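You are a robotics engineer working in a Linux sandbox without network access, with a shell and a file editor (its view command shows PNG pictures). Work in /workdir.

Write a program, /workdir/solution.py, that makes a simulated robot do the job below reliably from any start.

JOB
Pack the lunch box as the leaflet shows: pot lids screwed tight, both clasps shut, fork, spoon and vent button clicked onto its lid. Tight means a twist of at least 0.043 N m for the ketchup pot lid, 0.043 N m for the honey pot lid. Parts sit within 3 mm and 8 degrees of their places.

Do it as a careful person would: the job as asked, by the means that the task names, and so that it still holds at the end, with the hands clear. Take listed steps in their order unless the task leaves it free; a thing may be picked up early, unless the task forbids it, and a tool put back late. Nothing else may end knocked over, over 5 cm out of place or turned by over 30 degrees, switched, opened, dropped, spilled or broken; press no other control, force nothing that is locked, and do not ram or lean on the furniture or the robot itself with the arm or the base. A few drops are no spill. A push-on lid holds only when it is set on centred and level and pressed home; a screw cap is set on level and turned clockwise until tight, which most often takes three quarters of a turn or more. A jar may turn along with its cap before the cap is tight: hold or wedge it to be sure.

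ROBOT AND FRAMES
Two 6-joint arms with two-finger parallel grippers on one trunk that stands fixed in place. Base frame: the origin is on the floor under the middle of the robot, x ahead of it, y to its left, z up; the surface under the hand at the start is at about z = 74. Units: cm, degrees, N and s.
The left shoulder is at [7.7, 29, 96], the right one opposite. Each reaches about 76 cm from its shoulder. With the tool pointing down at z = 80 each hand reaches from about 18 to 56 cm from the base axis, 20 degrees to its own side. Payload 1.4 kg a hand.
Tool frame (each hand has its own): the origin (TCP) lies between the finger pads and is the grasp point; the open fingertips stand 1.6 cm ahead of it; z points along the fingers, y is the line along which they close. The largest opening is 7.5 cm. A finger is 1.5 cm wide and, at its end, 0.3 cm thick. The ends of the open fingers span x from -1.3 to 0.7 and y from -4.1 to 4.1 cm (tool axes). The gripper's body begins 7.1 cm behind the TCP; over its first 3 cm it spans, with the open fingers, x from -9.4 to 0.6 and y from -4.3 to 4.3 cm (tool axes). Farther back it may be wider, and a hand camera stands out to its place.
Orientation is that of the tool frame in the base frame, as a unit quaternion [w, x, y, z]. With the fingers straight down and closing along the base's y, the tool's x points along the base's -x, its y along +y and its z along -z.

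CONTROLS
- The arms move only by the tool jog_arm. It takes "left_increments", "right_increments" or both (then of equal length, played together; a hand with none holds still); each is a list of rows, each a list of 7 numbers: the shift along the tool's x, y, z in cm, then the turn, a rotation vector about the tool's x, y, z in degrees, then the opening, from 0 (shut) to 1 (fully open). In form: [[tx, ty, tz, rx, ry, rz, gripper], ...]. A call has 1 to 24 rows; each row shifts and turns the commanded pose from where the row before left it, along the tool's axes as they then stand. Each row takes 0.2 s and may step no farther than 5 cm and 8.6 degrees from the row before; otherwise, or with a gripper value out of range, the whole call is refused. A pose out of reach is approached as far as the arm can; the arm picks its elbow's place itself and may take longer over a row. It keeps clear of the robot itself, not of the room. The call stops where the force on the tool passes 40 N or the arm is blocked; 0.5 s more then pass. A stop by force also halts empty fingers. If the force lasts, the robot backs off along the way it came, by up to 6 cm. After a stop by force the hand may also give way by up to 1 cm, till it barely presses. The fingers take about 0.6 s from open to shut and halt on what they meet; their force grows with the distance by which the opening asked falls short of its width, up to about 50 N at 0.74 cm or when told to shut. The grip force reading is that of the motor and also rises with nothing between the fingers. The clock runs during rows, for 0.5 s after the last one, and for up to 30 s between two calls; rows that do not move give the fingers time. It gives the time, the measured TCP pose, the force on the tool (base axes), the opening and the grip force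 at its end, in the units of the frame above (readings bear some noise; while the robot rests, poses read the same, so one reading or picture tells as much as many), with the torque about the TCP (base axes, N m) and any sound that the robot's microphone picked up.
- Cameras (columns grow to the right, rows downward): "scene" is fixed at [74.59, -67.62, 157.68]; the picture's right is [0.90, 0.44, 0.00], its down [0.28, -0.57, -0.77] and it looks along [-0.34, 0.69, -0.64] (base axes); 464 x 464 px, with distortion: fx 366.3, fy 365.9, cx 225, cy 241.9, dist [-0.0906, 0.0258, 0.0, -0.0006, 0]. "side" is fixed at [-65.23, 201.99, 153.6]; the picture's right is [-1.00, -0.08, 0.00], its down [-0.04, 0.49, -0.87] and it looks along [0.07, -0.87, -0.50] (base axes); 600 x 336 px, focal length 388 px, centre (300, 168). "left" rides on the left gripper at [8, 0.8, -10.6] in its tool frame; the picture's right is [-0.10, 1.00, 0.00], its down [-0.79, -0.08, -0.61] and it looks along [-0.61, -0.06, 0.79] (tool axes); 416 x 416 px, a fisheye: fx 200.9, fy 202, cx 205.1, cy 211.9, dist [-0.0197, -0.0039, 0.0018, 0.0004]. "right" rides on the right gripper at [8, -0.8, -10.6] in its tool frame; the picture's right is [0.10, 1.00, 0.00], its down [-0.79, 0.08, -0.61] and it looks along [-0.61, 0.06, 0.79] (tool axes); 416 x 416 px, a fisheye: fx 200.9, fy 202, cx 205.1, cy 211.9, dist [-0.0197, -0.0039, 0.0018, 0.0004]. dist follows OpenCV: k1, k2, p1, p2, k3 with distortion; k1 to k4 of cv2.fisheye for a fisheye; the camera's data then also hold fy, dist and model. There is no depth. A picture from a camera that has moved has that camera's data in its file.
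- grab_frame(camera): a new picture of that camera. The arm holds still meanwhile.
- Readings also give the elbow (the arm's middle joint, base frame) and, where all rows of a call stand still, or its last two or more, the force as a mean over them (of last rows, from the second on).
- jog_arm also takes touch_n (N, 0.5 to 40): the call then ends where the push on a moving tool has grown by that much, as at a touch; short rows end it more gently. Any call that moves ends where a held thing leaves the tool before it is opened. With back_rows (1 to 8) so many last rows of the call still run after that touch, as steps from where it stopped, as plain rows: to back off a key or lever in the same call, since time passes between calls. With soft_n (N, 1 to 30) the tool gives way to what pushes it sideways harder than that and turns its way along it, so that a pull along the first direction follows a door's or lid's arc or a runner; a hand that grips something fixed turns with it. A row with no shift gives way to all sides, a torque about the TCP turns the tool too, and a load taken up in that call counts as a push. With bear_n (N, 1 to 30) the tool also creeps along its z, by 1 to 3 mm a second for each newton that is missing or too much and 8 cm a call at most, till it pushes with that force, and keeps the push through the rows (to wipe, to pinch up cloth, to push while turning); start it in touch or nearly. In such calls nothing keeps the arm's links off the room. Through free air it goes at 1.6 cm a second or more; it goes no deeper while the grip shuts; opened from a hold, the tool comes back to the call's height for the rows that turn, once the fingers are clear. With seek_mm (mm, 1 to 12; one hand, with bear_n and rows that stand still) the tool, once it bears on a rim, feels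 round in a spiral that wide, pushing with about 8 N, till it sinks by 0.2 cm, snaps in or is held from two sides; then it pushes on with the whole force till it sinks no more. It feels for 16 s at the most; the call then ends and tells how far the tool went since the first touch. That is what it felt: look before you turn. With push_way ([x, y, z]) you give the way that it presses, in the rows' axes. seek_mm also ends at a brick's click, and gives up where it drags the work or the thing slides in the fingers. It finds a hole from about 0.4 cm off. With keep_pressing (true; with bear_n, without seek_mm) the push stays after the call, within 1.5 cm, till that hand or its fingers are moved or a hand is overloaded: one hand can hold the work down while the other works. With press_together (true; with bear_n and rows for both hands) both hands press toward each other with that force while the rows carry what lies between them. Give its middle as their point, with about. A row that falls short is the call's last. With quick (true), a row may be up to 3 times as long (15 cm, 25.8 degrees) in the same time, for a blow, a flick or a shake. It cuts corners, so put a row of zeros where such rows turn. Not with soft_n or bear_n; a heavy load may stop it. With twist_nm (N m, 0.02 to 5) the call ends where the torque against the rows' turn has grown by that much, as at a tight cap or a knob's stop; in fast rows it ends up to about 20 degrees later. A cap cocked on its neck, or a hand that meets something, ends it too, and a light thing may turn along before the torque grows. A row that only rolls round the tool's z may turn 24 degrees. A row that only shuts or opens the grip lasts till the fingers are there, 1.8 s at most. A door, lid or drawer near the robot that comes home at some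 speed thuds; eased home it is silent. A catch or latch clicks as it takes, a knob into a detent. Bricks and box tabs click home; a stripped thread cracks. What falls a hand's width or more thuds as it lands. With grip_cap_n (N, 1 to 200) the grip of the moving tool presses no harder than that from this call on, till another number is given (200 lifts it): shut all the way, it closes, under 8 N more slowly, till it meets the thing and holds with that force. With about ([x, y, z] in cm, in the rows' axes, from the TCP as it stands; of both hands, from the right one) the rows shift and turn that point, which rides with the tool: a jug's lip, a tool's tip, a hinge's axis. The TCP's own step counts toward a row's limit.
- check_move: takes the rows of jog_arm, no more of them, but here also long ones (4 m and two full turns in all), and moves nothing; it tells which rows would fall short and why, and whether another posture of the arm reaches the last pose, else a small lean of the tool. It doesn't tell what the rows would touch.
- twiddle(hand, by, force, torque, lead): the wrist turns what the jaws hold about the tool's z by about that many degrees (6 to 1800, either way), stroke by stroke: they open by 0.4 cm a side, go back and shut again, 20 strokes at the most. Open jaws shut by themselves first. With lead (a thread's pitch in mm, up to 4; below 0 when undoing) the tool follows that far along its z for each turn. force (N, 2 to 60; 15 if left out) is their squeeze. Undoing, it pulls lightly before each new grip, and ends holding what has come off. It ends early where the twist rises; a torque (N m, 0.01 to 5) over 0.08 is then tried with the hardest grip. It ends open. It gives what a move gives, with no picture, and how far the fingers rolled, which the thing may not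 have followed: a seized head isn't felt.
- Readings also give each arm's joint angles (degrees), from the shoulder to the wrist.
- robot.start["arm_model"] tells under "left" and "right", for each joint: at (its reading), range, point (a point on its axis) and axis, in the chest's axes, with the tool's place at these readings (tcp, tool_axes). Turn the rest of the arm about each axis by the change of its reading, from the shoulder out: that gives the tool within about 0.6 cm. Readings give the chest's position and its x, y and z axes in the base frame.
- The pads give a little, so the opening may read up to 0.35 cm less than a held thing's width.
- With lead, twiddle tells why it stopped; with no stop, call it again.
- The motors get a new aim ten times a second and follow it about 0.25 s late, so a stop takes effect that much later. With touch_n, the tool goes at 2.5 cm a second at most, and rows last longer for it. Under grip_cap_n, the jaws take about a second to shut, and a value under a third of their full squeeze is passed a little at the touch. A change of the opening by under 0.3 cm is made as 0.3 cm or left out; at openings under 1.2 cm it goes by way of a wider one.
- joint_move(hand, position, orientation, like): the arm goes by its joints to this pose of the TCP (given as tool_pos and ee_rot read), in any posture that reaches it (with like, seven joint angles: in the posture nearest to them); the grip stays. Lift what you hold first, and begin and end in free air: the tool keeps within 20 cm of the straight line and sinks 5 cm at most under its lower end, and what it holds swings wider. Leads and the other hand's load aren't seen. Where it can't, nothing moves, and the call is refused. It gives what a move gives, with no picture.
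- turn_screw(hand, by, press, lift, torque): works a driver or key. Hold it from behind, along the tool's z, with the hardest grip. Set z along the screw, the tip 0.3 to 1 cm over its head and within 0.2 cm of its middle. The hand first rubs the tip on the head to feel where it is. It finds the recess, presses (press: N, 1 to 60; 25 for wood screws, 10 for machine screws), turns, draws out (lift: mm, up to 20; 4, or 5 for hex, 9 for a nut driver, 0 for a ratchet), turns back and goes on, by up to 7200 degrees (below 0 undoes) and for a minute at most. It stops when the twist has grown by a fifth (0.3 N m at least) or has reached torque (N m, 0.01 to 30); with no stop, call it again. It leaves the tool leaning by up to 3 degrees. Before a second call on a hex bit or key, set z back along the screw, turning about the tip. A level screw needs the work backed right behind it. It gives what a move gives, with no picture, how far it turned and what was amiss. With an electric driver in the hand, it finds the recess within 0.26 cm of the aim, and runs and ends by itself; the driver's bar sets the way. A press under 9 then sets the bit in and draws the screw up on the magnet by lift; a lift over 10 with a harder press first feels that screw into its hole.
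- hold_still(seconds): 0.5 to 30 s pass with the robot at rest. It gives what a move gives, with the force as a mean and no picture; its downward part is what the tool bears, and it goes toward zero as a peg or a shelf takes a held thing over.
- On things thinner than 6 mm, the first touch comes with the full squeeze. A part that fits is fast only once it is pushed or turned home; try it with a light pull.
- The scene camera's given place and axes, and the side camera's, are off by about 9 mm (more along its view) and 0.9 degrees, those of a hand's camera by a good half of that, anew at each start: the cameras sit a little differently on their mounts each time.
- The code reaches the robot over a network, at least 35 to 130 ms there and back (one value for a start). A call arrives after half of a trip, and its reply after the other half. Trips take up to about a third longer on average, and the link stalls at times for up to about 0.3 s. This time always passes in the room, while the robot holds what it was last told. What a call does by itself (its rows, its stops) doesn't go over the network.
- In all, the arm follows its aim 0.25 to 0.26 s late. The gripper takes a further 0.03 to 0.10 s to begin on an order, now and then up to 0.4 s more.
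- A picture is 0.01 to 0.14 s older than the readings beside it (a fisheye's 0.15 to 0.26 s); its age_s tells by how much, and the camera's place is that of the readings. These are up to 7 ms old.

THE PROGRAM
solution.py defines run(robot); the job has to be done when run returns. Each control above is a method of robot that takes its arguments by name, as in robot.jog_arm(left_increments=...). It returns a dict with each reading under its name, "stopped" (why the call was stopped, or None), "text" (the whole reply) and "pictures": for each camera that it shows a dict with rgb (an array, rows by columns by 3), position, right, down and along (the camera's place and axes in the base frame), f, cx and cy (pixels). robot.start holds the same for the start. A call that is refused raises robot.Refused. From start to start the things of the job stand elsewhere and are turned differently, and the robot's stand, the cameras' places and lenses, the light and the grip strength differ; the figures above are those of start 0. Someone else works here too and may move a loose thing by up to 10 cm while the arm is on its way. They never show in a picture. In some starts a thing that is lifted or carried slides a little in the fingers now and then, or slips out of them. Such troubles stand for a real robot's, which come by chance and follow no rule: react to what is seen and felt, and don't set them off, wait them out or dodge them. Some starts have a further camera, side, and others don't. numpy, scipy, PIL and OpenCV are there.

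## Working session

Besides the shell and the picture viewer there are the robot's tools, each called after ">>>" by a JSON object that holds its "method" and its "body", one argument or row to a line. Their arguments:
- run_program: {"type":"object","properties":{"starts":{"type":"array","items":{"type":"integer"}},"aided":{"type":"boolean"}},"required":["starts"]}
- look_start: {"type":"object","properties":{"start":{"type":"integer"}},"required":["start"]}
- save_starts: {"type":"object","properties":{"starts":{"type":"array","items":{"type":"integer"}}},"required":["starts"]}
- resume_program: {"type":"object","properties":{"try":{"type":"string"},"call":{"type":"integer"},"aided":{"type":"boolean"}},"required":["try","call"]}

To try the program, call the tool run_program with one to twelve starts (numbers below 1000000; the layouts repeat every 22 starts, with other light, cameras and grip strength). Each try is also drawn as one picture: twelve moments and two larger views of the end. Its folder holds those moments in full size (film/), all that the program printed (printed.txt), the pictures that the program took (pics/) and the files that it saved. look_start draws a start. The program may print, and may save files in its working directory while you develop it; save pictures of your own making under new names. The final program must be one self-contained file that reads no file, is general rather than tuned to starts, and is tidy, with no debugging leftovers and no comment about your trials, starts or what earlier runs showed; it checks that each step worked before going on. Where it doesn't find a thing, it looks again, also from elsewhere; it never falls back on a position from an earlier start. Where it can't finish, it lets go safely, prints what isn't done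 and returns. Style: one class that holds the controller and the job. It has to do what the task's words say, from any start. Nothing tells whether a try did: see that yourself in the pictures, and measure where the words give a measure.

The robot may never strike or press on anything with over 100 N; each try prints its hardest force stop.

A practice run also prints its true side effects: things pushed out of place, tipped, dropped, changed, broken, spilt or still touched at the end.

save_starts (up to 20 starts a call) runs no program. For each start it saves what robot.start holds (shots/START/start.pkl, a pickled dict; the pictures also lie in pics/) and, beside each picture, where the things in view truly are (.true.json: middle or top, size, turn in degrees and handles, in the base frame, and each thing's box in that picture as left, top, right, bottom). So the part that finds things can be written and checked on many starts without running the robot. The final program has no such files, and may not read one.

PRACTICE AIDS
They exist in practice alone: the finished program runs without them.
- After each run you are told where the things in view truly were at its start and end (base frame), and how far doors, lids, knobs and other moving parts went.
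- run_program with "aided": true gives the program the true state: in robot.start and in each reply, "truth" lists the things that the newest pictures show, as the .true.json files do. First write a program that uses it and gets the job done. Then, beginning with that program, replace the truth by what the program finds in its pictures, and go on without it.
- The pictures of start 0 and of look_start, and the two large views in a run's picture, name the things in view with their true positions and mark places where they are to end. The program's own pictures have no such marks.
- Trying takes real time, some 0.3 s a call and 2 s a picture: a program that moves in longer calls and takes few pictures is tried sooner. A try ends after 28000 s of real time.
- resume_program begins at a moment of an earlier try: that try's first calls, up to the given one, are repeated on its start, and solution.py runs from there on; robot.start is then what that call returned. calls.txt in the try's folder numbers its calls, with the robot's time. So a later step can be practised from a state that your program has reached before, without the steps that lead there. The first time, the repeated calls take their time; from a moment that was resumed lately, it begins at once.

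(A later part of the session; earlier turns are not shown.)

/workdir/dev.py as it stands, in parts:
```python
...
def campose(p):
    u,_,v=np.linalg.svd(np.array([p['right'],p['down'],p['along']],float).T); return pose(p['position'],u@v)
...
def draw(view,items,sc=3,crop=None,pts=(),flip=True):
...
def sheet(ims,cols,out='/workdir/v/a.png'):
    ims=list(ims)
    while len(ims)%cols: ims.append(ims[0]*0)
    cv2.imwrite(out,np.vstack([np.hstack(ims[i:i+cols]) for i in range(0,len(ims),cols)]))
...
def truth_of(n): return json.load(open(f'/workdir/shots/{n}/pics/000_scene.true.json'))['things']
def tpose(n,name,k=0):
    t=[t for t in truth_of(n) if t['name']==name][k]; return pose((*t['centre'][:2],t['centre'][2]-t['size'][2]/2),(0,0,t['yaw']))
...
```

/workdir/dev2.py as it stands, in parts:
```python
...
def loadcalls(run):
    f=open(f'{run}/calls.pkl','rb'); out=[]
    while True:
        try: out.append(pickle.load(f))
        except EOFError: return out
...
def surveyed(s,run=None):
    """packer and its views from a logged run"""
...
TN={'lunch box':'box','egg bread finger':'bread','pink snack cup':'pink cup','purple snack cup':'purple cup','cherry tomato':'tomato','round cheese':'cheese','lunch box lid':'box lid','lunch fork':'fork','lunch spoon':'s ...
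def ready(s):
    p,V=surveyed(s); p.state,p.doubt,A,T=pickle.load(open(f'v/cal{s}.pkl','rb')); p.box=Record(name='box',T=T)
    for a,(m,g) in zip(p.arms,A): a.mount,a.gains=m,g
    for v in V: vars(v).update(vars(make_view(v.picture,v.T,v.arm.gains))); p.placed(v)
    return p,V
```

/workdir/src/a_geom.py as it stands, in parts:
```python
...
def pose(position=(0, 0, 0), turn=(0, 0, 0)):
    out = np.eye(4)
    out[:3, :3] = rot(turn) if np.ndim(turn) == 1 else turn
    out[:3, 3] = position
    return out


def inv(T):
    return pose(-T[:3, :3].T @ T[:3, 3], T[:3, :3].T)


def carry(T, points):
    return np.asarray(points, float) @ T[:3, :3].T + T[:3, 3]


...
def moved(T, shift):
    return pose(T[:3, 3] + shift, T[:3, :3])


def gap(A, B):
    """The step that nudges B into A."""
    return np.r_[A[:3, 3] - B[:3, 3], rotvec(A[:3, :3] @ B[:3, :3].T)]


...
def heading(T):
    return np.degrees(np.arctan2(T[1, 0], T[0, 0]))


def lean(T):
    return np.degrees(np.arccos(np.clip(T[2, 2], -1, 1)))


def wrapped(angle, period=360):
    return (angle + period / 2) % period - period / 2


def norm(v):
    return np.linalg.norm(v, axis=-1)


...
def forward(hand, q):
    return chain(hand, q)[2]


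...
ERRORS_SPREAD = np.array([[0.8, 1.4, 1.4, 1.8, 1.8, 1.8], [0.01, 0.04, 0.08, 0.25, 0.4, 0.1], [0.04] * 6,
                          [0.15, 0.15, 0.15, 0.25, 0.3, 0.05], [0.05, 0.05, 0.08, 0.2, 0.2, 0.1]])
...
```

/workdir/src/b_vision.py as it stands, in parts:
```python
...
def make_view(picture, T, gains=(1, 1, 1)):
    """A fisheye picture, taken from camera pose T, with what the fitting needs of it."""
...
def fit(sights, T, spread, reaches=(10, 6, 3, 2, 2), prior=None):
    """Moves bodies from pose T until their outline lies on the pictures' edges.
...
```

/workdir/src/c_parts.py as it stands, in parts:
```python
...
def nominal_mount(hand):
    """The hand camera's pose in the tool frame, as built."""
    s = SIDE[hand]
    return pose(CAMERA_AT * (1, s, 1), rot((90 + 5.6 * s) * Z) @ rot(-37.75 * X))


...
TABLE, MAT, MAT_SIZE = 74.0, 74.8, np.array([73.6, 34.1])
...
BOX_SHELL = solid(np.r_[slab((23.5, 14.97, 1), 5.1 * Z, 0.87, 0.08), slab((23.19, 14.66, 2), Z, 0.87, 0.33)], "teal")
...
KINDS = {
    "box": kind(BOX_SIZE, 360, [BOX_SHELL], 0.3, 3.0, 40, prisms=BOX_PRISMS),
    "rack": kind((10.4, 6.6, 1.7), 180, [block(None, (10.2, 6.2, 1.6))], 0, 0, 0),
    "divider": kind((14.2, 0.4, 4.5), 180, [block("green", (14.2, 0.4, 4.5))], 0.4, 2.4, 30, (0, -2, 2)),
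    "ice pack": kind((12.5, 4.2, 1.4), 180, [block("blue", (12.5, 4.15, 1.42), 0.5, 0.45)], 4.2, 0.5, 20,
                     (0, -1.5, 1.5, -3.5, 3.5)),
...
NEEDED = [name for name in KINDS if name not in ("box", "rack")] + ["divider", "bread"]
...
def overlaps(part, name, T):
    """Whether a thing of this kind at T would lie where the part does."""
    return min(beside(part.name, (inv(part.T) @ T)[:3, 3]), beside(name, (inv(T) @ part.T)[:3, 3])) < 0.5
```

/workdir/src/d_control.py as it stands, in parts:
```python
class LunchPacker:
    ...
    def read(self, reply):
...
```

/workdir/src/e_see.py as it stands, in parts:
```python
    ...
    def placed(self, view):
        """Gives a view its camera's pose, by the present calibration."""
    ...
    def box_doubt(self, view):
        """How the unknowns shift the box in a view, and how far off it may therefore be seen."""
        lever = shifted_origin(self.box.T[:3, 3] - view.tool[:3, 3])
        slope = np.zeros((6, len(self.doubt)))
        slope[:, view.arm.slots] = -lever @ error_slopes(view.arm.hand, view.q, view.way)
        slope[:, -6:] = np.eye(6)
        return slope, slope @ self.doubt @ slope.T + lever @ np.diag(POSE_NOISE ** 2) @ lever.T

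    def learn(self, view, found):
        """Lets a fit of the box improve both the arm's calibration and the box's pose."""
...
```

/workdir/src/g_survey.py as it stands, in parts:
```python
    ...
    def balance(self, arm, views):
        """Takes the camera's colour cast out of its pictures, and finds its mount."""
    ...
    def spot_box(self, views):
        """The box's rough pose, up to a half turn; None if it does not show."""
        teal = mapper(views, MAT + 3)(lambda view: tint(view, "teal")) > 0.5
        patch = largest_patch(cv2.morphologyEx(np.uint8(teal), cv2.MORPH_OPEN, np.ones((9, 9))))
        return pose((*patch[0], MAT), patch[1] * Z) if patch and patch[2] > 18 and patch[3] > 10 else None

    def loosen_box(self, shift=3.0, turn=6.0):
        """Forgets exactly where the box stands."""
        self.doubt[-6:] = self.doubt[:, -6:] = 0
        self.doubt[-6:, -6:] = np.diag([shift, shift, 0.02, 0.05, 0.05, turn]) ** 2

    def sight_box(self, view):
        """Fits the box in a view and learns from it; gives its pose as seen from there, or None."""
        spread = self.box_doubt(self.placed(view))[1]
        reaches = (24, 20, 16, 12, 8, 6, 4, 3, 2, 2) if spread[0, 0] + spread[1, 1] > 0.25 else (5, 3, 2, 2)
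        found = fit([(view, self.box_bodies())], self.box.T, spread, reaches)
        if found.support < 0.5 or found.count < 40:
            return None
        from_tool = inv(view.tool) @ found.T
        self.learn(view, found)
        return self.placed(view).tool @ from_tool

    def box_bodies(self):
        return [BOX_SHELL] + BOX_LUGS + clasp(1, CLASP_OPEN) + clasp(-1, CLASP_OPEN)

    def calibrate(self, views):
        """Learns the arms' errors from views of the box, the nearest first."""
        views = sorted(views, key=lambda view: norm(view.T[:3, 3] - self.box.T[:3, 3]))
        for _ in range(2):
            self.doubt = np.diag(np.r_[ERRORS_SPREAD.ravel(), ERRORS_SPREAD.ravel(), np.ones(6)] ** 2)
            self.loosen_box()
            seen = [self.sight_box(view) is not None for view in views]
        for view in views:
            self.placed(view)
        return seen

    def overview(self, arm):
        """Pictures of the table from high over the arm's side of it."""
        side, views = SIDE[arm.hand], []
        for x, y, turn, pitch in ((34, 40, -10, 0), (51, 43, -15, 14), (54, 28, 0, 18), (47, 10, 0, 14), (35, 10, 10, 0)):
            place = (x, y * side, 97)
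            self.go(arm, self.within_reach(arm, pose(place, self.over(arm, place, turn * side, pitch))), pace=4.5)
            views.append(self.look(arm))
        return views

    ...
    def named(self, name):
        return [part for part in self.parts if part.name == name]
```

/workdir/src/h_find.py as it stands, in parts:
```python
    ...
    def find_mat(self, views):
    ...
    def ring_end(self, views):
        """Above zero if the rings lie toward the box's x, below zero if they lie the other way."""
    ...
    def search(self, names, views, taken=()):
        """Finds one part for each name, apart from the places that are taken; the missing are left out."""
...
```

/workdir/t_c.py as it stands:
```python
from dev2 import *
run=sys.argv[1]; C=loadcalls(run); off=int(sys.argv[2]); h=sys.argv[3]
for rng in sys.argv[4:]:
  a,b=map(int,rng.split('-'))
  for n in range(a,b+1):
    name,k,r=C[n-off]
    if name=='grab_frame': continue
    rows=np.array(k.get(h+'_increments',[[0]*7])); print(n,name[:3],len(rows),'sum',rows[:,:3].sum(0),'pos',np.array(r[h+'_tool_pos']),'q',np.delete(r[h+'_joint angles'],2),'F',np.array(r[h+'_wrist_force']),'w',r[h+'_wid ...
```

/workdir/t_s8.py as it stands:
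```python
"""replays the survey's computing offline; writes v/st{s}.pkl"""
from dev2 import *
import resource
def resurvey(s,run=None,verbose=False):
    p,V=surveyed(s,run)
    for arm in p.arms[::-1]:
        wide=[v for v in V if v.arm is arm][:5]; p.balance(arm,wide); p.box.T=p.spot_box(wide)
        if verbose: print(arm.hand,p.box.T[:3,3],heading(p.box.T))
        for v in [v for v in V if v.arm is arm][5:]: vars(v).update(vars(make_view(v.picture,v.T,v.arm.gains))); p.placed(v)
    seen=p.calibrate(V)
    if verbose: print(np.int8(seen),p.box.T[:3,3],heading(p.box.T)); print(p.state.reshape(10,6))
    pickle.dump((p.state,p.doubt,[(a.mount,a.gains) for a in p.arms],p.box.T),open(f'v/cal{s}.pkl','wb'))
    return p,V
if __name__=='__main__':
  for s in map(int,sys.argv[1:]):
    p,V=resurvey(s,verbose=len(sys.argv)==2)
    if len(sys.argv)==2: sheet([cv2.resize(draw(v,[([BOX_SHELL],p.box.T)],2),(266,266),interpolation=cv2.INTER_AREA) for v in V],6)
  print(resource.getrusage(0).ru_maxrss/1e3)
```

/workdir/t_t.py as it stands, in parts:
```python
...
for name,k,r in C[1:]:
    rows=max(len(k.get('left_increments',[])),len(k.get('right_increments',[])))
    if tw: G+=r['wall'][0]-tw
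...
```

View /workdir/v/a.png

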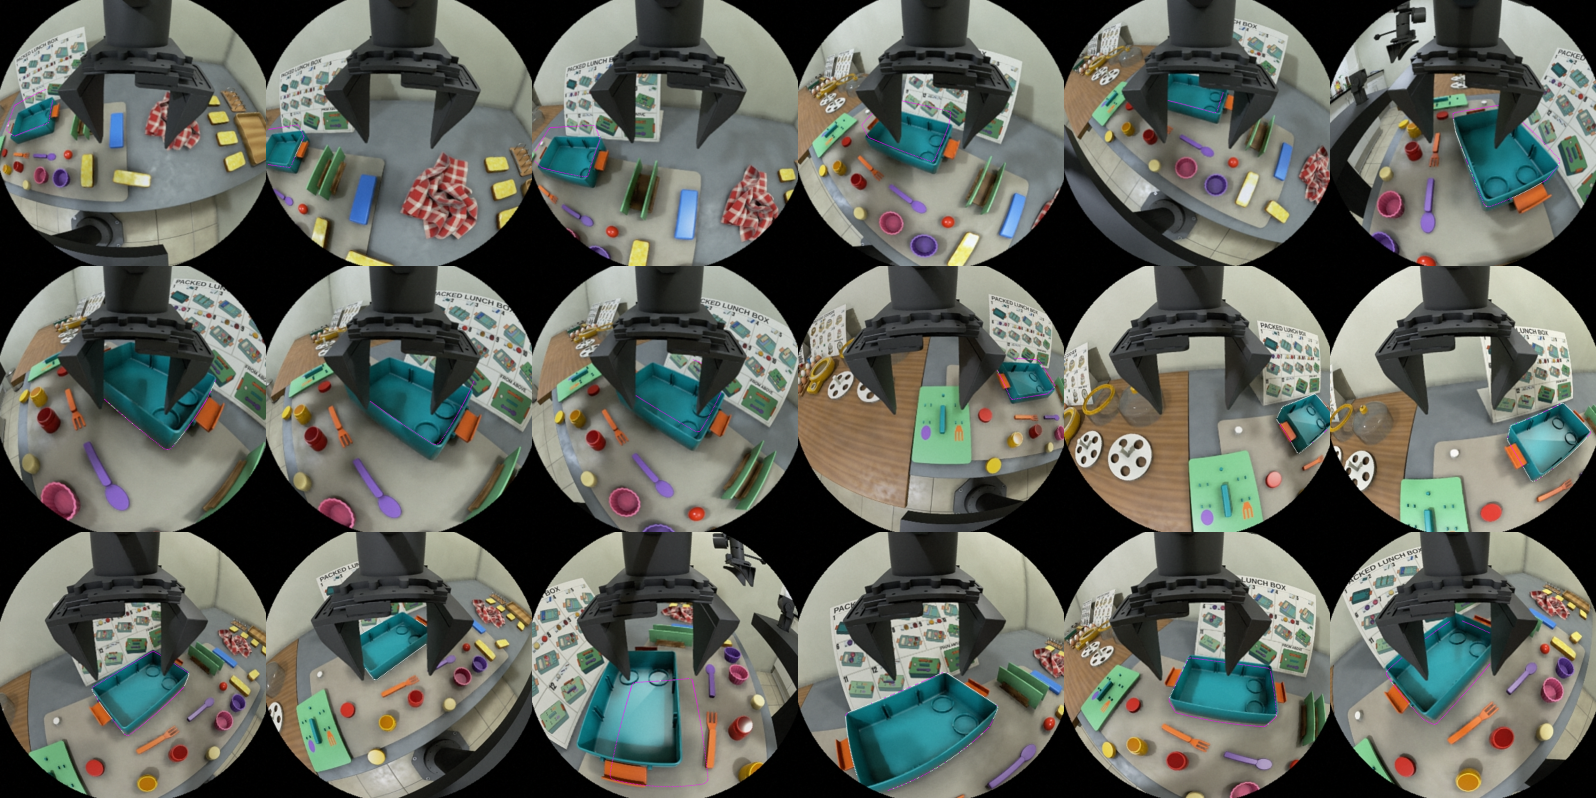

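```bash
cd /workdir && python3 - <<'E'
s=open('src/g_survey.py').read()
a=s.index('    def sight_box'); b=s.index('    def box_bodies')
s=s[:a]+'''    def sight_box(self, view):
        """Fits the box in a view and learns from it; gives its pose as seen from there, or None."""
        spread = self.box_doubt(self.placed(view))[1]
        sights, start = [(view, self.box_bodies())], self.box.T
        unsure = np.sqrt(np.diag(spread)[:2])
        if norm(unsure) > 1.5:
            trials = [fit(sights, moved(start, (i * unsure[0], j * unsure[1], 0)), spread, (24, 16, 10, 6, 3), start)
                      for i in (-1, 0, 1) for j in (-1, 0, 1)]
            start = max(trials, key=lambda found: found.support * found.count).T
        reaches = (16, 12, 8, 6, 4, 3, 2, 2) if norm(unsure) > 0.5 else (5, 3, 2, 2)
        found = fit(sights, start, spread, reaches, self.box.T)
        view.support = found.support
        if found.support < 0.6 or found.count < 40:
            return None
        from_tool = inv(view.tool) @ found.T
        self.learn(view, found)
        return self.placed(view).tool @ from_tool

'''+s[b:]
a=s.index('    def calibrate'); b=s.index('    def overview')
s=s[:a]+'''    def calibrate(self, views):
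        """Learns the arms' errors from views of the box, the nearest first."""
        views = sorted(views, key=lambda view: norm(view.T[:3, 3] - self.box.T[:3, 3]))
        for shift in (4.0, 1.0):
            self.doubt = np.diag(np.r_[ERRORS_SPREAD.ravel(), ERRORS_SPREAD.ravel(), np.ones(6)] ** 2)
            self.loosen_box(shift)
            missed = [view for view in views if self.sight_box(view) is None]
            missed = [view for view in missed if self.sight_box(view) is None]
        for view in views:
            self.placed(view)
        return len(missed) < len(views) / 3

'''+s[b:]
open('src/g_survey.py','w').write(s)
s=open('t_s8.py').read()
s=s.replace("    for arm in p.arms[::-1]:","    sp=[]\n    for arm in p.arms[::-1]:").replace("p.box.T=p.spot_box(wide)","p.box.T=p.spot_box(wide); sp.append(p.box.T)")
s=s.replace("    seen=p.calibrate(V)","    p.box.T=moved(sp[1],(sp[0]-sp[1])[:3,3]/2); t=time.time(); seen=p.calibrate(V); T0=tpose(s,'lunch box')\n    print(s,seen,'spot',(sp[0]-T0)[:2,3].round(0),(sp[1]-T0)[:2,3].round(0),'err',(p.box.T-T0)[:2,3].round(1),'%.1f'%wrapped(heading(p.box.T)-heading(T0),180),'sup',np.sort([int(v.support*100) for v in V])[[0,1,2,3,9]],'t%.0f'%(time.time()-t))")
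open('t_s8.py','w').write(s)
E
(python3 t_s8.py 0 1 2 3 4 5 6 7 8 9 10 > /tmp/a.txt 2>&1 &) ; python3 t_s8.py 11 12 13 14 15 16 17 18 19 20 21; sleep 5; cat /tmp/a.txt
```

```text
11 True spot [1. 1.] [ 1. -2.] err [0.1 0.1] 0.1 sup [83 83 83 84 91] t1
12 True spot [3. 2.] [ 2. -3.] err [-1.  0.] 0.1 sup [ 3 10 79 81 89] t1
13 True spot [ 0. -0.] [ 1. -0.] err [ 0.6 -0.1] -0.0 sup [53 64 69 73 83] t1
14 True spot [1. 2.] [ 0. -1.] err [ 0.1 -0.5] -0.1 sup [73 74 75 81 90] t1
15 True spot [1. 0.] [ 1. -2.] err [0.1 0.4] 0.5 sup [72 73 80 82 89] t2
16 True spot [3. 1.] [ 2. -2.] err [-0.8 -0.6] -0.5 sup [81 83 84 84 90] t2
17 True spot [-0.  1.] [ 3. -2.] err [-0.2  1.4] 1.4 sup [69 76 77 79 91] t1
18 False spot [5. 5.] [ 3. -5.] err [-1.4  0.9] -0.2 sup [ 0  2  3  5 81] t2
19 True spot [-2. -2.] [ 0. -1.] err [0.8 1.3] 0.6 sup [66 78 81 84 89] t2
20 True spot [2. 2.] [2. 0.] err [-0.6 -0.7] -0.5 sup [82 85 88 88 90] t2
21 True spot [3. 6.] [ 1. -1.] err [-0.8 -0.9] -0.8 sup [75 76 78 81 89] t1
333.604
0 True spot [-0.  0.] [ 0. -3.] err [0.3 0.8] 0.8 sup [69 74 81 83 91] t1
1 True spot [0. 1.] [ 3. -4.] err [-0.4  0.9] 0.8 sup [79 79 82 83 95] t1
2 True spot [2. 1.] [ 2. -4.] err [-0.5 -0.1] -0.8 sup [81 84 85 87 92] t1
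3 True spot [0. 1.] [ 1. -2.] err [0.  0.6] 0.8 sup [72 77 77 77 90] t1
4 True spot [3. 5.] [ 1. -2.] err [-0.6 -0.6] -1.4 sup [71 75 77 80 93] t1
5 True spot [-0. -1.] [-0. -1.] err [1.6 0.9] 1.2 sup [84 84 85 85 92] t1
6 True spot [1. 1.] [ 3. -4.] err [-0.2  0.4] 0.8 sup [70 75 81 83 90] t2
7 True spot [1. 2.] [-0.  0.] err [ 0.5 -1.2] -1.0 sup [78 79 80 83 91] t2
8 True spot [-1. -1.] [-0. -1.] err [2.1 1.5] 1.0 sup [79 83 84 87 93] t1
9 True spot [1. 1.] [ 0. -1.] err [-0.1 -0.4] -0.6 sup [77 79 80 81 92] t1
10 True spot [0. 0.] [ 2. -4.] err [-0.2  1. ] 1.5 sup [66 67 72 76 95] t1
314.416
```

```bash
cd /workdir && cat > /tmp/d.py <<'E'
import sys; sys.path.insert(0,'/workdir')
from t_s8 import *
import dev
s=int(sys.argv[1]); p,V=surveyed(s); sp=[]
for arm in p.arms[::-1]:
    wide=[v for v in V if v.arm is arm][:5]; p.balance(arm,wide); sp.append(p.spot_box(wide)); print(gap(arm.mount,nominal_mount(arm.hand)))
    for v in [v for v in V if v.arm is arm][5:]: vars(v).update(vars(make_view(v.picture,v.T,v.arm.gains))); p.placed(v)
p.box.T=moved(sp[1],(sp[0]-sp[1])[:3,3]/2); p.loosen_box(4.)
ims=[]
for v in sorted(V,key=lambda view: norm(view.T[:3, 3] - p.box.T[:3, 3])):
    u=np.sqrt(np.diag(p.box_doubt(p.placed(v))[1])); b=p.box.T; T0=v.tool; r=p.sight_box(v)
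    print([id(k) for k in V].index(id(v)),u,'%.2f'%v.support, None if r is None else gap(T0@inv(v.tool)@r,b))
    ims.append(cv2.resize(draw(v,[([BOX_SHELL],p.box.T if r is None else r)],2),(400,400),interpolation=cv2.INTER_AREA))
sheet(ims[:8],4)
E
python3 /tmp/d.py 18
```

```text
[ 0.02 -0.15 -0.65  0.1   0.59  0.15]
[-0.13 -0.46 -0.31  0.43  0.54 -0.33]
15 [4.27 4.26 1.84 2.18 2.54 6.32] 0.84 [-4.55 -1.31 -0.84 -3.21  0.47 -2.81]
6 [1.51 1.56 1.83 2.15 2.56 2.71] 0.23 None
7 [1.52 1.56 1.83 2.15 2.56 2.71] 0.75 [ 2.45  2.39  1.55  1.96 -4.91  1.81]
14 [0.17 0.18 0.12 0.43 0.43 0.23] 0.03 None
5 [0.14 0.17 0.14 0.32 0.5  0.25] 0.13 None
17 [0.2  0.24 0.12 0.55 0.35 0.25] 0.29 None
8 [0.15 0.15 0.08 0.25 0.42 0.24] 0.33 None
16 [0.31 0.27 0.1  0.47 0.4  0.24] 0.24 None
12 [0.25 0.23 0.13 0.37 0.28 0.2 ] 0.03 None
11 [0.55 0.18 0.21 0.31 0.29 0.2 ] 0.94 [ 0.31  0.08  0.69 -0.19 -0.86  0.01]
3 [0.18 0.15 0.15 0.26 0.42 0.24] 0.89 [ 0.24 -0.65  0.04 -0.26 -0.2  -0.73]
13 [0.17 0.2  0.19 0.25 0.27 0.18] 0.67 [ 0.11 -0.28  0.36 -0.33 -0.38 -0.01]
2 [0.19 0.17 0.19 0.24 0.31 0.19] 0.64 [ 0.89 -0.44 -0.04 -0.21 -1.18 -0.36]
4 [0.12 0.15 0.14 0.22 0.25 0.18] 0.99 [-0.03 -0.05 -0.03  0.01  0.   -0.07]
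10 [0.18 0.13 0.17 0.25 0.27 0.18] 0.81 [-0.38  0.25 -0.39  0.41  0.14 -0.18]
1 [0.18 0.14 0.19 0.24 0.28 0.19] 0.31 None
9 [0.16 0.13 0.17 0.22 0.27 0.16] 0.47 None
0 [0.2  0.17 0.22 0.25 0.31 0.18] 0.89 [ 0.26 -0.51 -0.12 -0.16 -0.23 -0.16]
```

View /workdir/v/a.png

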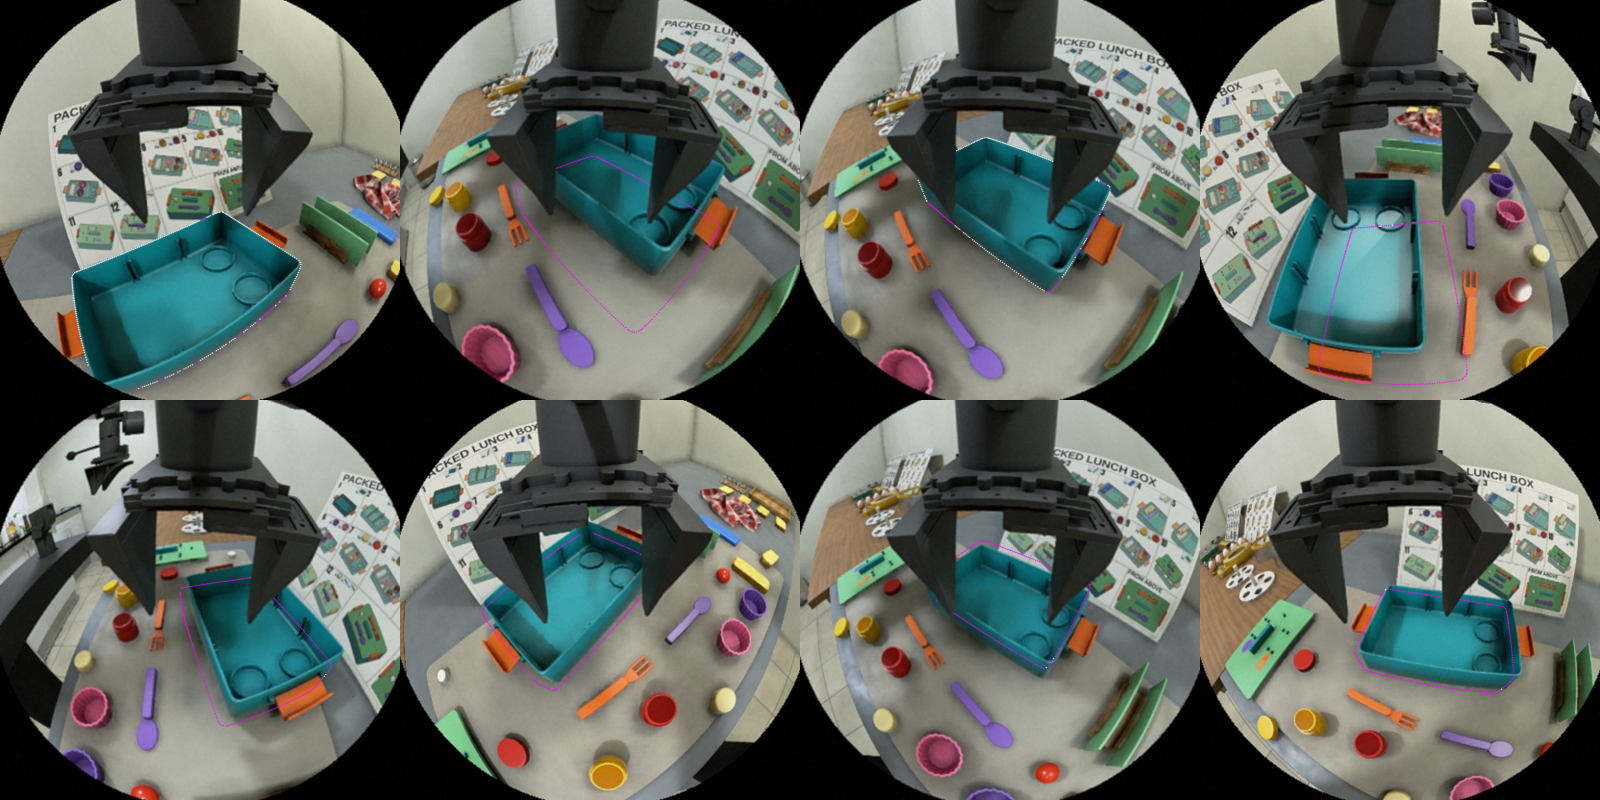

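```bash
cd /workdir && python3 - <<'E'
from dev2 import *
p,V=surveyed(18)
for i,v in enumerate(V): print(i,v.q,gap(campose(v.picture),forward(v.arm.hand,v.q)@nominal_mount(v.arm.hand)),v.picture.get('age_s'))
E
python3 t_c.py runs/017_start18 0 left 29-39
```

```text
0 [-18.61  16.09  88.56  75.16  89.88  -8.72] [ 0.08 -0.11  0.02  0.11 -0.01 -0.12] 0.231
1 [-15.6   47.    41.1   74.1   86.61 -14.55] [ 0.03 -0.06 -0.04  0.23  0.22 -0.11] 0.223
2 [ 2.55 44.21 44.71 73.   90.14  0.1 ] [ 0.08 -0.09  0.04  0.13 -0.04 -0.13] 0.239
3 [26.62 41.28 49.08 75.71 89.37  0.61] [ 0.07 -0.08 -0.    0.08  0.04 -0.12] 0.221
4 [33.72 27.95 71.52 80.99 88.92  9.11] [ 0.08 -0.08  0.04  0.13 -0.   -0.18] 0.237
5 [ 31.12  56.01  36.41  71.41  74.99 -46.9 ] [-0.01 -0.11  0.02  0.07  0.06 -0.1 ] 0.239
6 [ 33.46  65.12  31.18  66.74  85.19 -16.61] [-0.03 -0.12 -0.01 -0.15  0.31 -0.11] 0.238
7 [ 33.25  64.41  31.93  67.22  85.76 -11.7 ] [-0.04 -0.13 -0.06 -0.15  0.35 -0.11] 0.241
8 [34.7  55.75 37.42 74.7  89.49 -5.65] [-0.   -0.1  -0.01  0.02  0.14 -0.13] 0.244
9 [-17.92  14.31  90.92  74.81  90.44  -8.29] [ 0.07 -0.02 -0.02  0.13  0.   -0.14] 0.228
10 [-15.42  46.23  40.4   79.46  87.17 -14.18] [ 0.07 -0.05 -0.02  0.14 -0.02 -0.1 ] 0.25
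11 [ 2.95 43.72 45.7  71.69 90.9   0.49] [ 0.04 -0.04  0.    0.11 -0.   -0.14] 0.242
12 [26.31 40.28 50.68 74.8  90.27  0.69] [ 0.02 -0.08  0.01  0.2  -0.03 -0.15] 0.225
13 [33.7  27.99 72.13 80.34 90.14  9.21] [ 0.03 -0.05 -0.    0.11 -0.05 -0.1 ] 0.251
14 [ 28.07  60.11  25.51  74.4   76.19 -45.73] [ 0.05 -0.1  -0.27  0.31  0.16 -0.09] 0.229
15 [32.29 59.54 36.12 58.31 95.09 10.62] [-0.08 -0.01 -0.14  0.37  0.32 -0.15] 0.254
16 [29.7  48.49 43.05 82.46 97.09 58.88] [ 0.08 -0.02 -0.    0.1  -0.   -0.06] 0.233
17 [32.03 58.71 38.   80.57 90.37 -3.6 ] [ 0.04 -0.05  0.    0.15 -0.02 -0.14] 0.235
29 jog 6 sum [11.01 -5.03 -2.21] pos [34.76 10.02 96.92] q [33.7 28.  72.1 80.3 90.1  9.2] F [ 5.5 -3.1  1.1] w 7.5 0.1 
31 jog 14 sum [-14.26   8.94   7.4 ] pos [53.47  3.66 93.12] q [ 28.1  60.1  25.5  74.4  76.2 -45.7] F [-10.7   3.6  -1.5] w 7.5 0.1 
33 jog 14 sum [-2.64 -0.54  3.52] pos [54.03  0.44 89.44] q [32.3 59.5 36.1 58.3 95.1 10.6] F [10.7 -4.8  2.1] w 7.5 0.1 
35 jog 14 sum [ 5.68  6.13 -8.46] pos [45.76  5.39 94.37] q [29.7 48.5 43.1 82.5 97.1 58.9] F [ 6.4 -4.3  1.4] w 7.5 0.0 
37 jog 16 sum [ 1.47 -0.72  5.77] pos [45.49  5.74 88.59] q [32.  58.7 38.  80.6 90.4 -3.6] F [ 6.  -2.8  1.4] w 7.5 0.0 
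39 jog 16 sum [ 28.64  23.97 -10.79] pos [24.78 37.75 99.08] q [-18.1  -6.6 108.3  77.7  90.6 -17.8] F [ 1.8  0.4 -0.5] w 7.5 0.1 
```

```bash
cd /workdir && cat > /tmp/d.py <<'E'
import sys; sys.path.insert(0,'/workdir')
from t_s8 import *
s=int(sys.argv[1]); p,V=surveyed(s); sp=[]
for arm in p.arms[::-1]:
    wide=[v for v in V if v.arm is arm][:5]; p.balance(arm,wide); sp.append(p.spot_box(wide))
    for v in [v for v in V if v.arm is arm][5:]: vars(v).update(vars(make_view(v.picture,v.T,v.arm.gains))); p.placed(v)
T0=tpose(s,'lunch box'); ims=[]
for i,v in enumerate(V):
    S=sp[v.arm.hand=='left']; sg=[(v,p.box_bodies())]
    tr=[fit(sg,moved(S,(a,b,c)),(4,4,2,3,3,6),(24,16,10,6,3,2,2)) for a in (-3,0,3) for b in (-3,0,3) for c in (-1.5,1.5)]
    f=max(tr,key=lambda f:f.support*f.count); g=gap(f.T@pose(turn=180*Z),T0); print(i,'%.2f %d %.2f'%(f.support,f.count,f.miss),g,np.sqrt(np.diag(f.cov)))
E
python3 /tmp/d.py 18
```

```text
0 0.89 102 0.23 [ 2.37 -1.95 -0.6  -3.63 -6.19  0.03] [0.2  0.27 0.19 0.41 0.53 0.54]
1 0.84 91 0.30 [ 4.4  -2.29 -0.1  -3.68 -7.67 -0.65] [0.14 0.2  0.14 0.28 0.63 0.43]
2 0.79 135 0.41 [ 3.63  0.08  0.79 -1.07 -6.98 -0.88] [0.06 0.09 0.07 0.21 0.4  0.22]
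3 0.94 158 0.35 [ 2.72  2.29  2.25  1.51 -5.94 -0.93] [0.06 0.05 0.06 0.32 0.43 0.25]
4 0.94 44 0.18 [ 2.34  2.78  2.22  0.41 -0.01 -0.82] [0.57 0.16 0.63 1.76 2.98 1.51]
5 0.90 224 0.45 [ 3.52  3.75  4.17  4.69 -9.12 -1.01] [0.02 0.02 0.03 0.14 0.27 0.12]
6 0.64 89 0.38 [ 2.89  3.96  4.82  3.76 -6.46  0.28] [0.09 0.03 0.12 0.49 0.53 0.32]
7 0.76 151 0.35 [ 1.87  3.18  1.5   2.18 -5.24  0.14] [0.04 0.02 0.04 0.17 0.4  0.17]
8 0.80 155 0.36 [ 0.83  2.73  1.36  2.14 -3.72 -0.42] [0.06 0.02 0.06 0.2  0.51 0.16]
9 0.91 114 0.21 [ 1.58 -0.31  2.53 -1.47 -4.19 -0.37] [0.14 0.17 0.12 0.27 0.56 0.29]
10 0.82 114 0.35 [ 1.34 -0.07  1.56 -1.44 -4.65 -0.72] [0.1  0.13 0.1  0.26 0.55 0.24]
11 0.95 193 0.30 [ 0.94 -0.96  1.54 -2.18 -3.9  -1.23] [0.04 0.04 0.05 0.15 0.37 0.12]
12 0.97 176 0.34 [ 0.4  -2.32  0.95 -3.86 -1.42 -1.01] [0.04 0.02 0.05 0.27 0.38 0.17]
13 1.00 72 0.15 [-0.26 -2.53  0.99 -3.8  -0.04  0.21] [0.19 0.1  0.17 0.93 1.23 0.63]
14 0.90 243 0.31 [ 4.29 -3.9   5.63 -7.96 -9.34 -1.19] [0.02 0.01 0.02 0.11 0.29 0.06]
15 0.85 237 0.36 [-0.6  -1.25 -0.84 -3.23  0.48 -1.91] [0.01 0.01 0.01 0.14 0.17 0.1 ]
16 0.97 219 0.32 [ 0.05 -2.13  0.61 -4.29 -1.02 -0.74] [0.02 0.01 0.02 0.22 0.27 0.16]
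17 0.96 157 0.37 [-0.11 -1.88  0.4  -4.59 -0.73 -0.53] [0.03 0.02 0.03 0.17 0.38 0.14]
```

```bash
cd /workdir && cat > /tmp/d.py <<'E'
import sys; sys.path.insert(0,'/workdir')
from t_s8 import *
for s in map(int,sys.argv[1:]):
    p,V=ready(s)
    for i,v in enumerate(V):
        if v.q[2]>36 and s!=12: continue
        sg=[(v,p.box_bodies())]; S=p.box.T
        tr=[fit(sg,moved(S,(a,b,0)),(4,4,2,3,3,6),(24,16,10,6,3,2,2)) for a,b in ((0,0),(3,0),(-3,0),(0,3),(0,-3))]
        f=max(tr,key=lambda f:f.support*f.count); g=gap(f.T,S)
        if v.q[2]<=36 or norm(g[:3])>1: print(s,i,'q',v.q[:4].round(0),'%.2f %d'%(f.support,f.count),g.round(1))
E
python3 /tmp/d.py 0 1 2 3 4 5 6 7 8 9 10 11 12 13 14 15 16 17 19 20 21 | sort -k6 -n | head -50; python3 - <<'E'
from dev2 import *
C=loadcalls('runs/017_start18')
for n in (29,30,31,32,33,34): print(n,C[n][0],C[n][2].get('clock'),len(C[n][1].get('left_increments',[])),C[n][2]['text'][-160:].replace('\n','|') if n==31 else '')
E
```

```text
14 5 q [31. 62. 24. 80.] 0.93 248 [-0.  -0.  -0.  -0.2  0.3 -0.1]
2 5 q [41. 66. 24. 65.] 0.98 199 [-0.1  0.   0.  -0.   0.3  0. ]
8 4 q [41. 62. 25. 79.] 0.99 234 [ 0.  -0.   0.   0.1  0.1 -0. ]
12 14 q [36. 62. 26. 79.] 0.99 287 [ 1.  -0.6  1.  -0.6 -0.9 -0.1]
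17 5 q [27. 62. 26. 80.] 0.90 266 [ 0.   0.  -0.1  0.3 -0.4  0.1]
7 12 q [22. 62. 26. 79.] 0.94 252 [-0.  -0.   0.  -0.2 -0.3 -0. ]
1 12 q [18. 61. 27. 79.] 0.94 256 [ 0.  -0.  -0.   0.  -0.2  0.1]
12 5 q [25. 61. 28. 77.] 0.89 291 [ 1.7  0.6  1.7  0.4 -2.5 -0.1]
14 14 q [27. 60. 28. 78.] 0.88 227 [ 0.1  0.  -0.   0.  -0.7  0. ]
19 6 q [37. 65. 28. 63.] 0.66 191 [ 0.   0.1  0.  -0.1  0.2 -0. ]
9 4 q [38. 60. 29. 77.] 0.97 270 [-0.   0.  -0.   0.2  0.3  0. ]
1 5 q [40. 64. 30. 62.] 0.80 195 [-0.  -0.   0.  -0.   0.3  0. ]
10 5 q [39. 64. 30. 62.] 0.69 170 [ 0.1 -0.  -0.  -0.8 -0.4 -0.1]
11 5 q [37. 64. 30. 63.] 0.84 251 [-0.   0.   0.  -0.1  0.1 -0. ]
14 6 q [35. 64. 30. 63.] 0.82 248 [-0.   0.   0.   0.1 -0.1  0.1]
15 15 q [37. 65. 30. 63.] 0.88 248 [-0.   0.   0.1 -0.   0.2  0.1]
17 15 q [34. 64. 30. 63.] 0.78 232 [ 0.1 -0.  -0.  -0.3 -0.1 -0. ]
21 6 q [37. 64. 30. 62.] 0.84 224 [ 0.   0.1  0.1 -0.6  0.4 -0.5]
3 4 q [40. 60. 30. 77.] 0.98 278 [ 0.  -0.  -0.  -0.  -0.1 -0.1]
10 7 q [39. 63. 31. 83.] 0.84 136 [ 0.1  0.1 -0.2  1.2 -1.3  0.3]
15 5 q [24. 59. 31. 77.] 0.92 274 [ 0.  -0.  -0.  -0.  -0.7 -0. ]
17 6 q [31. 63. 31. 62.] 0.70 235 [ 0.  -0.   0.   0.1  0.1 -0.1]
19 17 q [27. 61. 31. 86.] 0.95 214 [-0.   0.   0.   0.   0.4  0.2]
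20 5 q [30. 58. 31. 77.] 0.95 261 [ 0.1  0.  -0.   0.1  0.  -0.1]
21 14 q [30. 59. 31. 76.] 0.90 230 [-0.  -0.  -0.   0.1 -0.   0. ]
4 12 q [31. 59. 31. 77.] 0.93 248 [ 0.2  0.1  0.4 -0.2  0.   0. ]
6 5 q [37. 63. 31. 62.] 0.82 240 [ 0.1 -0.  -0.   0.1 -0.1 -0.2]
20 15 q [31. 63. 32. 61.] 0.89 284 [-0.   0.   0.  -0.1 -0.  -0. ]
4 4 q [26. 59. 32. 76.] 0.88 234 [ 0.   0.   0.   0.2 -0.1 -0. ]
6 15 q [28. 61. 32. 86.] 0.83 173 [ 0.   0.  -0.1  0.7 -0.3  0.3]
11 4 q [32. 58. 33. 75.] 0.95 255 [-0.1  0.   0.1  0.2  1.  -0. ]
11 7 q [37. 61. 33. 85.] 0.90 148 [-0.   0.  -0.   0.1 -0.3 -0. ]
2 4 q [37. 58. 33. 76.] 0.91 183 [ 0.3  0.  -0.3  1.  -1.7  0.7]
20 17 q [31. 61. 33. 85.] 0.95 155 [-0.  -0.   0.  -0.1 -0.1  0. ]
5 5 q [47. 62. 33. 60.] 0.84 198 [-0.   0.   0.  -0.1  0.3  0. ]
5 7 q [47. 60. 33. 85.] 0.94 110 [-0.1  0.   0.1 -0.1 -0.1 -0. ]
6 7 q [36. 60. 33. 82.] 0.90 164 [-0.  -0.1  0.3 -0.2  0.4 -0. ]
10 4 q [35. 57. 34. 74.] 0.98 247 [-0.   0.1 -0.   0.6 -0.2  0.1]
11 12 q [24. 57. 34. 75.] 0.96 273 [ 0.  -0.   0.  -0.2 -0.1 -0.1]
12 15 q [40. 61. 34. 61.] 0.82 251 [-0.  -0.   0.  -0.   0.4  0. ]
15 14 q [33. 57. 34. 75.] 0.92 243 [-0.   0.   0.   0.3  0.4 -0.1]
16 15 q [41. 62. 34. 60.] 0.90 241 [-0.   0.   0.   0.   0.1  0.1]
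17 14 q [30. 57. 34. 74.] 0.97 270 [ 0.   0.   0.1  0.   0.  -0. ]
17 17 q [34. 60. 34. 84.] 0.87 176 [ 0.   0.  -0.1  0.1  0.4  0.4]
19 14 q [23. 57. 34. 75.] 0.95 262 [-0.   0.   0.   0.   0.2 -0. ]
19 8 q [37. 59. 34. 85.] 0.84 141 [-0.2  0.1  0.2 -0.2  1.1 -0.1]
20 14 q [26. 57. 34. 74.] 0.89 243 [ 0.   0.  -0.1  0.1 -0.2 -0.1]
4 13 q [35. 62. 34. 60.] 0.86 257 [-0.1  0.  -0.1 -0.1  0.3  0.1]
6 4 q [32. 58. 34. 74.] 0.95 260 [-0.2  0.1 -0.   0.5  1.4  0. ]
0 7 q [34. 59. 35. 84.] 0.90 196 [-0.  0. -0. -0.  0.  0.]
29 jog_arm 39.2 6 
30 grab_frame None 0 
31 jog_arm 43.2 14 ool's z of: [70.0, 0.0]|chest position: [0.01, 0.02, 96.01]|chest axes: [[1.0, 0.0, 0.0], [0.0, 1.0, 0.0], [0.0, 0.0, 1.0]]|stops so far: 2, the hardest at 40 N
32 grab_frame None 0 
33 jog_arm 46.6 14 
34 grab_frame None 0 
```

```bash
cd /workdir
cat > t_s9.py <<'E'
"""finds the parts offline, writes v/st{s}.pkl"""
from dev2 import *
for s in map(int,sys.argv[1:]):
    if s==18:
        p,V=surveyed(s); sp=[]
        for arm in p.arms[::-1]:
            wide=[v for v in V if v.arm is arm][:5]; p.balance(arm,wide); sp.append(p.spot_box(wide))
            for v in [v for v in V if v.arm is arm][5:]: vars(v).update(vars(make_view(v.picture,v.T,v.arm.gains))); p.placed(v)
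        p.box.T=moved(sp[1],(sp[0]-sp[1])[:3,3]/2); V=[v for v in V if v.q[2]>37]; print(p.calibrate(V))
    else: p,V=ready(s); V=[v for v in V if s!=12 or v.q[2]>30]
    p.box.packed=None; p.find_mat(V); T0=tpose(s,'lunch box'); r=p.ring_end(V)
    if r<0: p.box.T=p.box.T@pose(turn=180*Z)
    G=T0@inv(p.box.T)
    for v in V: v.blockers+=[(BOX_SHELL,p.box.T)]
    C=p.parts=p.search(NEEDED,V,[p.box]); o=['ring %.2f'%r]*(abs(r)<.3 or abs(wrapped(heading(p.box.T)-heading(T0)))>5)
    tr=[(TN.get(t['name'],t['name']),t) for t in truth_of(s)]
    for c in C:
        T=G@c.T; m=carry(T,KINDS[c.name].size[2]/2*Z); ts=[t for n,t in tr if n==c.name]
        rival,rn=max([(f.rating,f.name) for f in p.found if not any(f.name==k.name and norm(f.T[:2,3]-k.T[:2,3])<1 and abs(wrapped(heading(f.T)-heading(k.T),KINDS[f.name].period or 1))<10 for k in C) and (overlaps(c,f.name,f.T) or (f.name==c.name and not any(overlaps(k,f.name,f.T) for k in C)))]+[(0,'')])
        e=''
        if ts:
            t_=min(ts,key=lambda t:norm(m-t['centre'])); d=m-t_['centre']; per=KINDS[c.name].period
            dy=wrapped(heading(T)-t_['yaw']-90*(c.name in('ice pack','bread','divider')),per) if per else 0
            if norm(d[:2])>1 or abs(d[2])>.5 or abs(dy)>4 or abs(lean(T)-t_['tilt'])>8: e=' ERR%s y%.0f t%.0f/%d'%(d.round(1),dy,lean(T),t_['tilt'])
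        if e or c.rating<.5 or c.rating-rival<.1: o.append('%s %.2f/%s %.2f%s'%(c.name,c.rating,rn,rival,e))
    miss=list(NEEDED); [miss.remove(c.name) for c in C]
    print(s,'; '.join(o),'MISSING %s'%miss if miss else '')
    a,b=p.named('divider'); p.parts.append(Record(name="rack", packed=None,T=pose((*(a.T + b.T)[:2, 3] / 2, MAT), heading(a.T) * Z)))
    pickle.dump({k:v for k,v in vars(p).items() if k not in('robot','found','reply')},open(f'v/st{s}.pkl','wb'))
E
(python3 t_s9.py 0 1 2 3 4 5 6 7 8 9 10 > /tmp/a.txt 2>&1 &) ; python3 t_s9.py 11 12 13 14 15 16 17 18 19 20 21; sleep 8; cat /tmp/a.txt
```

```text
Traceback (most recent call last):
  File "/workdir/t_s9.py", line 15, in <module>
    C=p.parts=p.search(NEEDED,V,[p.box]); o=['ring %.2f'%r]*(abs(r)<.3 or abs(wrapped(heading(p.box.T)-heading(T0)))>5)
                                            ~~~~~~~~~~~~~~~^^~~~~~~~~~~~~~~~~~~~~~~~~~~~~~~~~~~~~~~~~~~~~~~~~~~~~~~~~~~
TypeError: can't multiply sequence by non-int of type 'numpy.bool'Traceback (most recent call last):
  File "/workdir/t_s9.py", line 15, in <module>
    C=p.parts=p.search(NEEDED,V,[p.box]); o=['ring %.2f'%r]*(abs(r)<.3 or abs(wrapped(heading(p.box.T)-heading(T0)))>5)
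                                            ~~~~~~~~~~~~~~~^^~~~~~~~~~~~~~~~~~~~~~~~~~~~~~~~~~~~~~~~~~~~~~~~~~~~~~~~~~~
TypeError: can't multiply sequence by non-int of type 'numpy.bool'
```

```bash
cd /workdir && sed -i "s/%r\]\*(abs/%r]*int(abs/" t_s9.py && (python3 t_s9.py 0 1 2 3 4 5 6 7 8 9 10 > /tmp/a.txt 2>&1 &) ; python3 t_s9.py 11 12 13 14 15 16 17 18 19 20 21; sleep 8; cat /tmp/a.txt
```

```text
11  
12  
13  
14  
15  
16  
17 bread 0.79/honey pot lid 0.51 ERR[ 0.3 -0.5 -0.2] y-1 t9/21 
True
18 vent button 0.42/vent button 0.24 
19 vent button 0.59/vent button 0.52 
20 vent button 0.55/vent button 0.47 
21 bread 0.61/cheese 0.64 ERR[-0.1 -0.2 -0.7] y-1 t34/16 
0  
1 vent button 0.50/vent button 0.47 
2  
3 ice pack 0.52/ice pack 0.29 ERR[ 0.6 -0.7 -0.7] y1 t0/15; bread 0.57/honey pot lid 0.59 
4 cheese 0.60/ 0.00 ERR[-2.7 32.  -0.3] y0 t9/0; ketchup pot 0.84/ketchup pot lid 0.75; honey pot lid 0.33/cheese 0.89 ERR[  2.4 -32.3   0.2] y0 t8/15 
5  
6  
7  
8  
9  
10  
```

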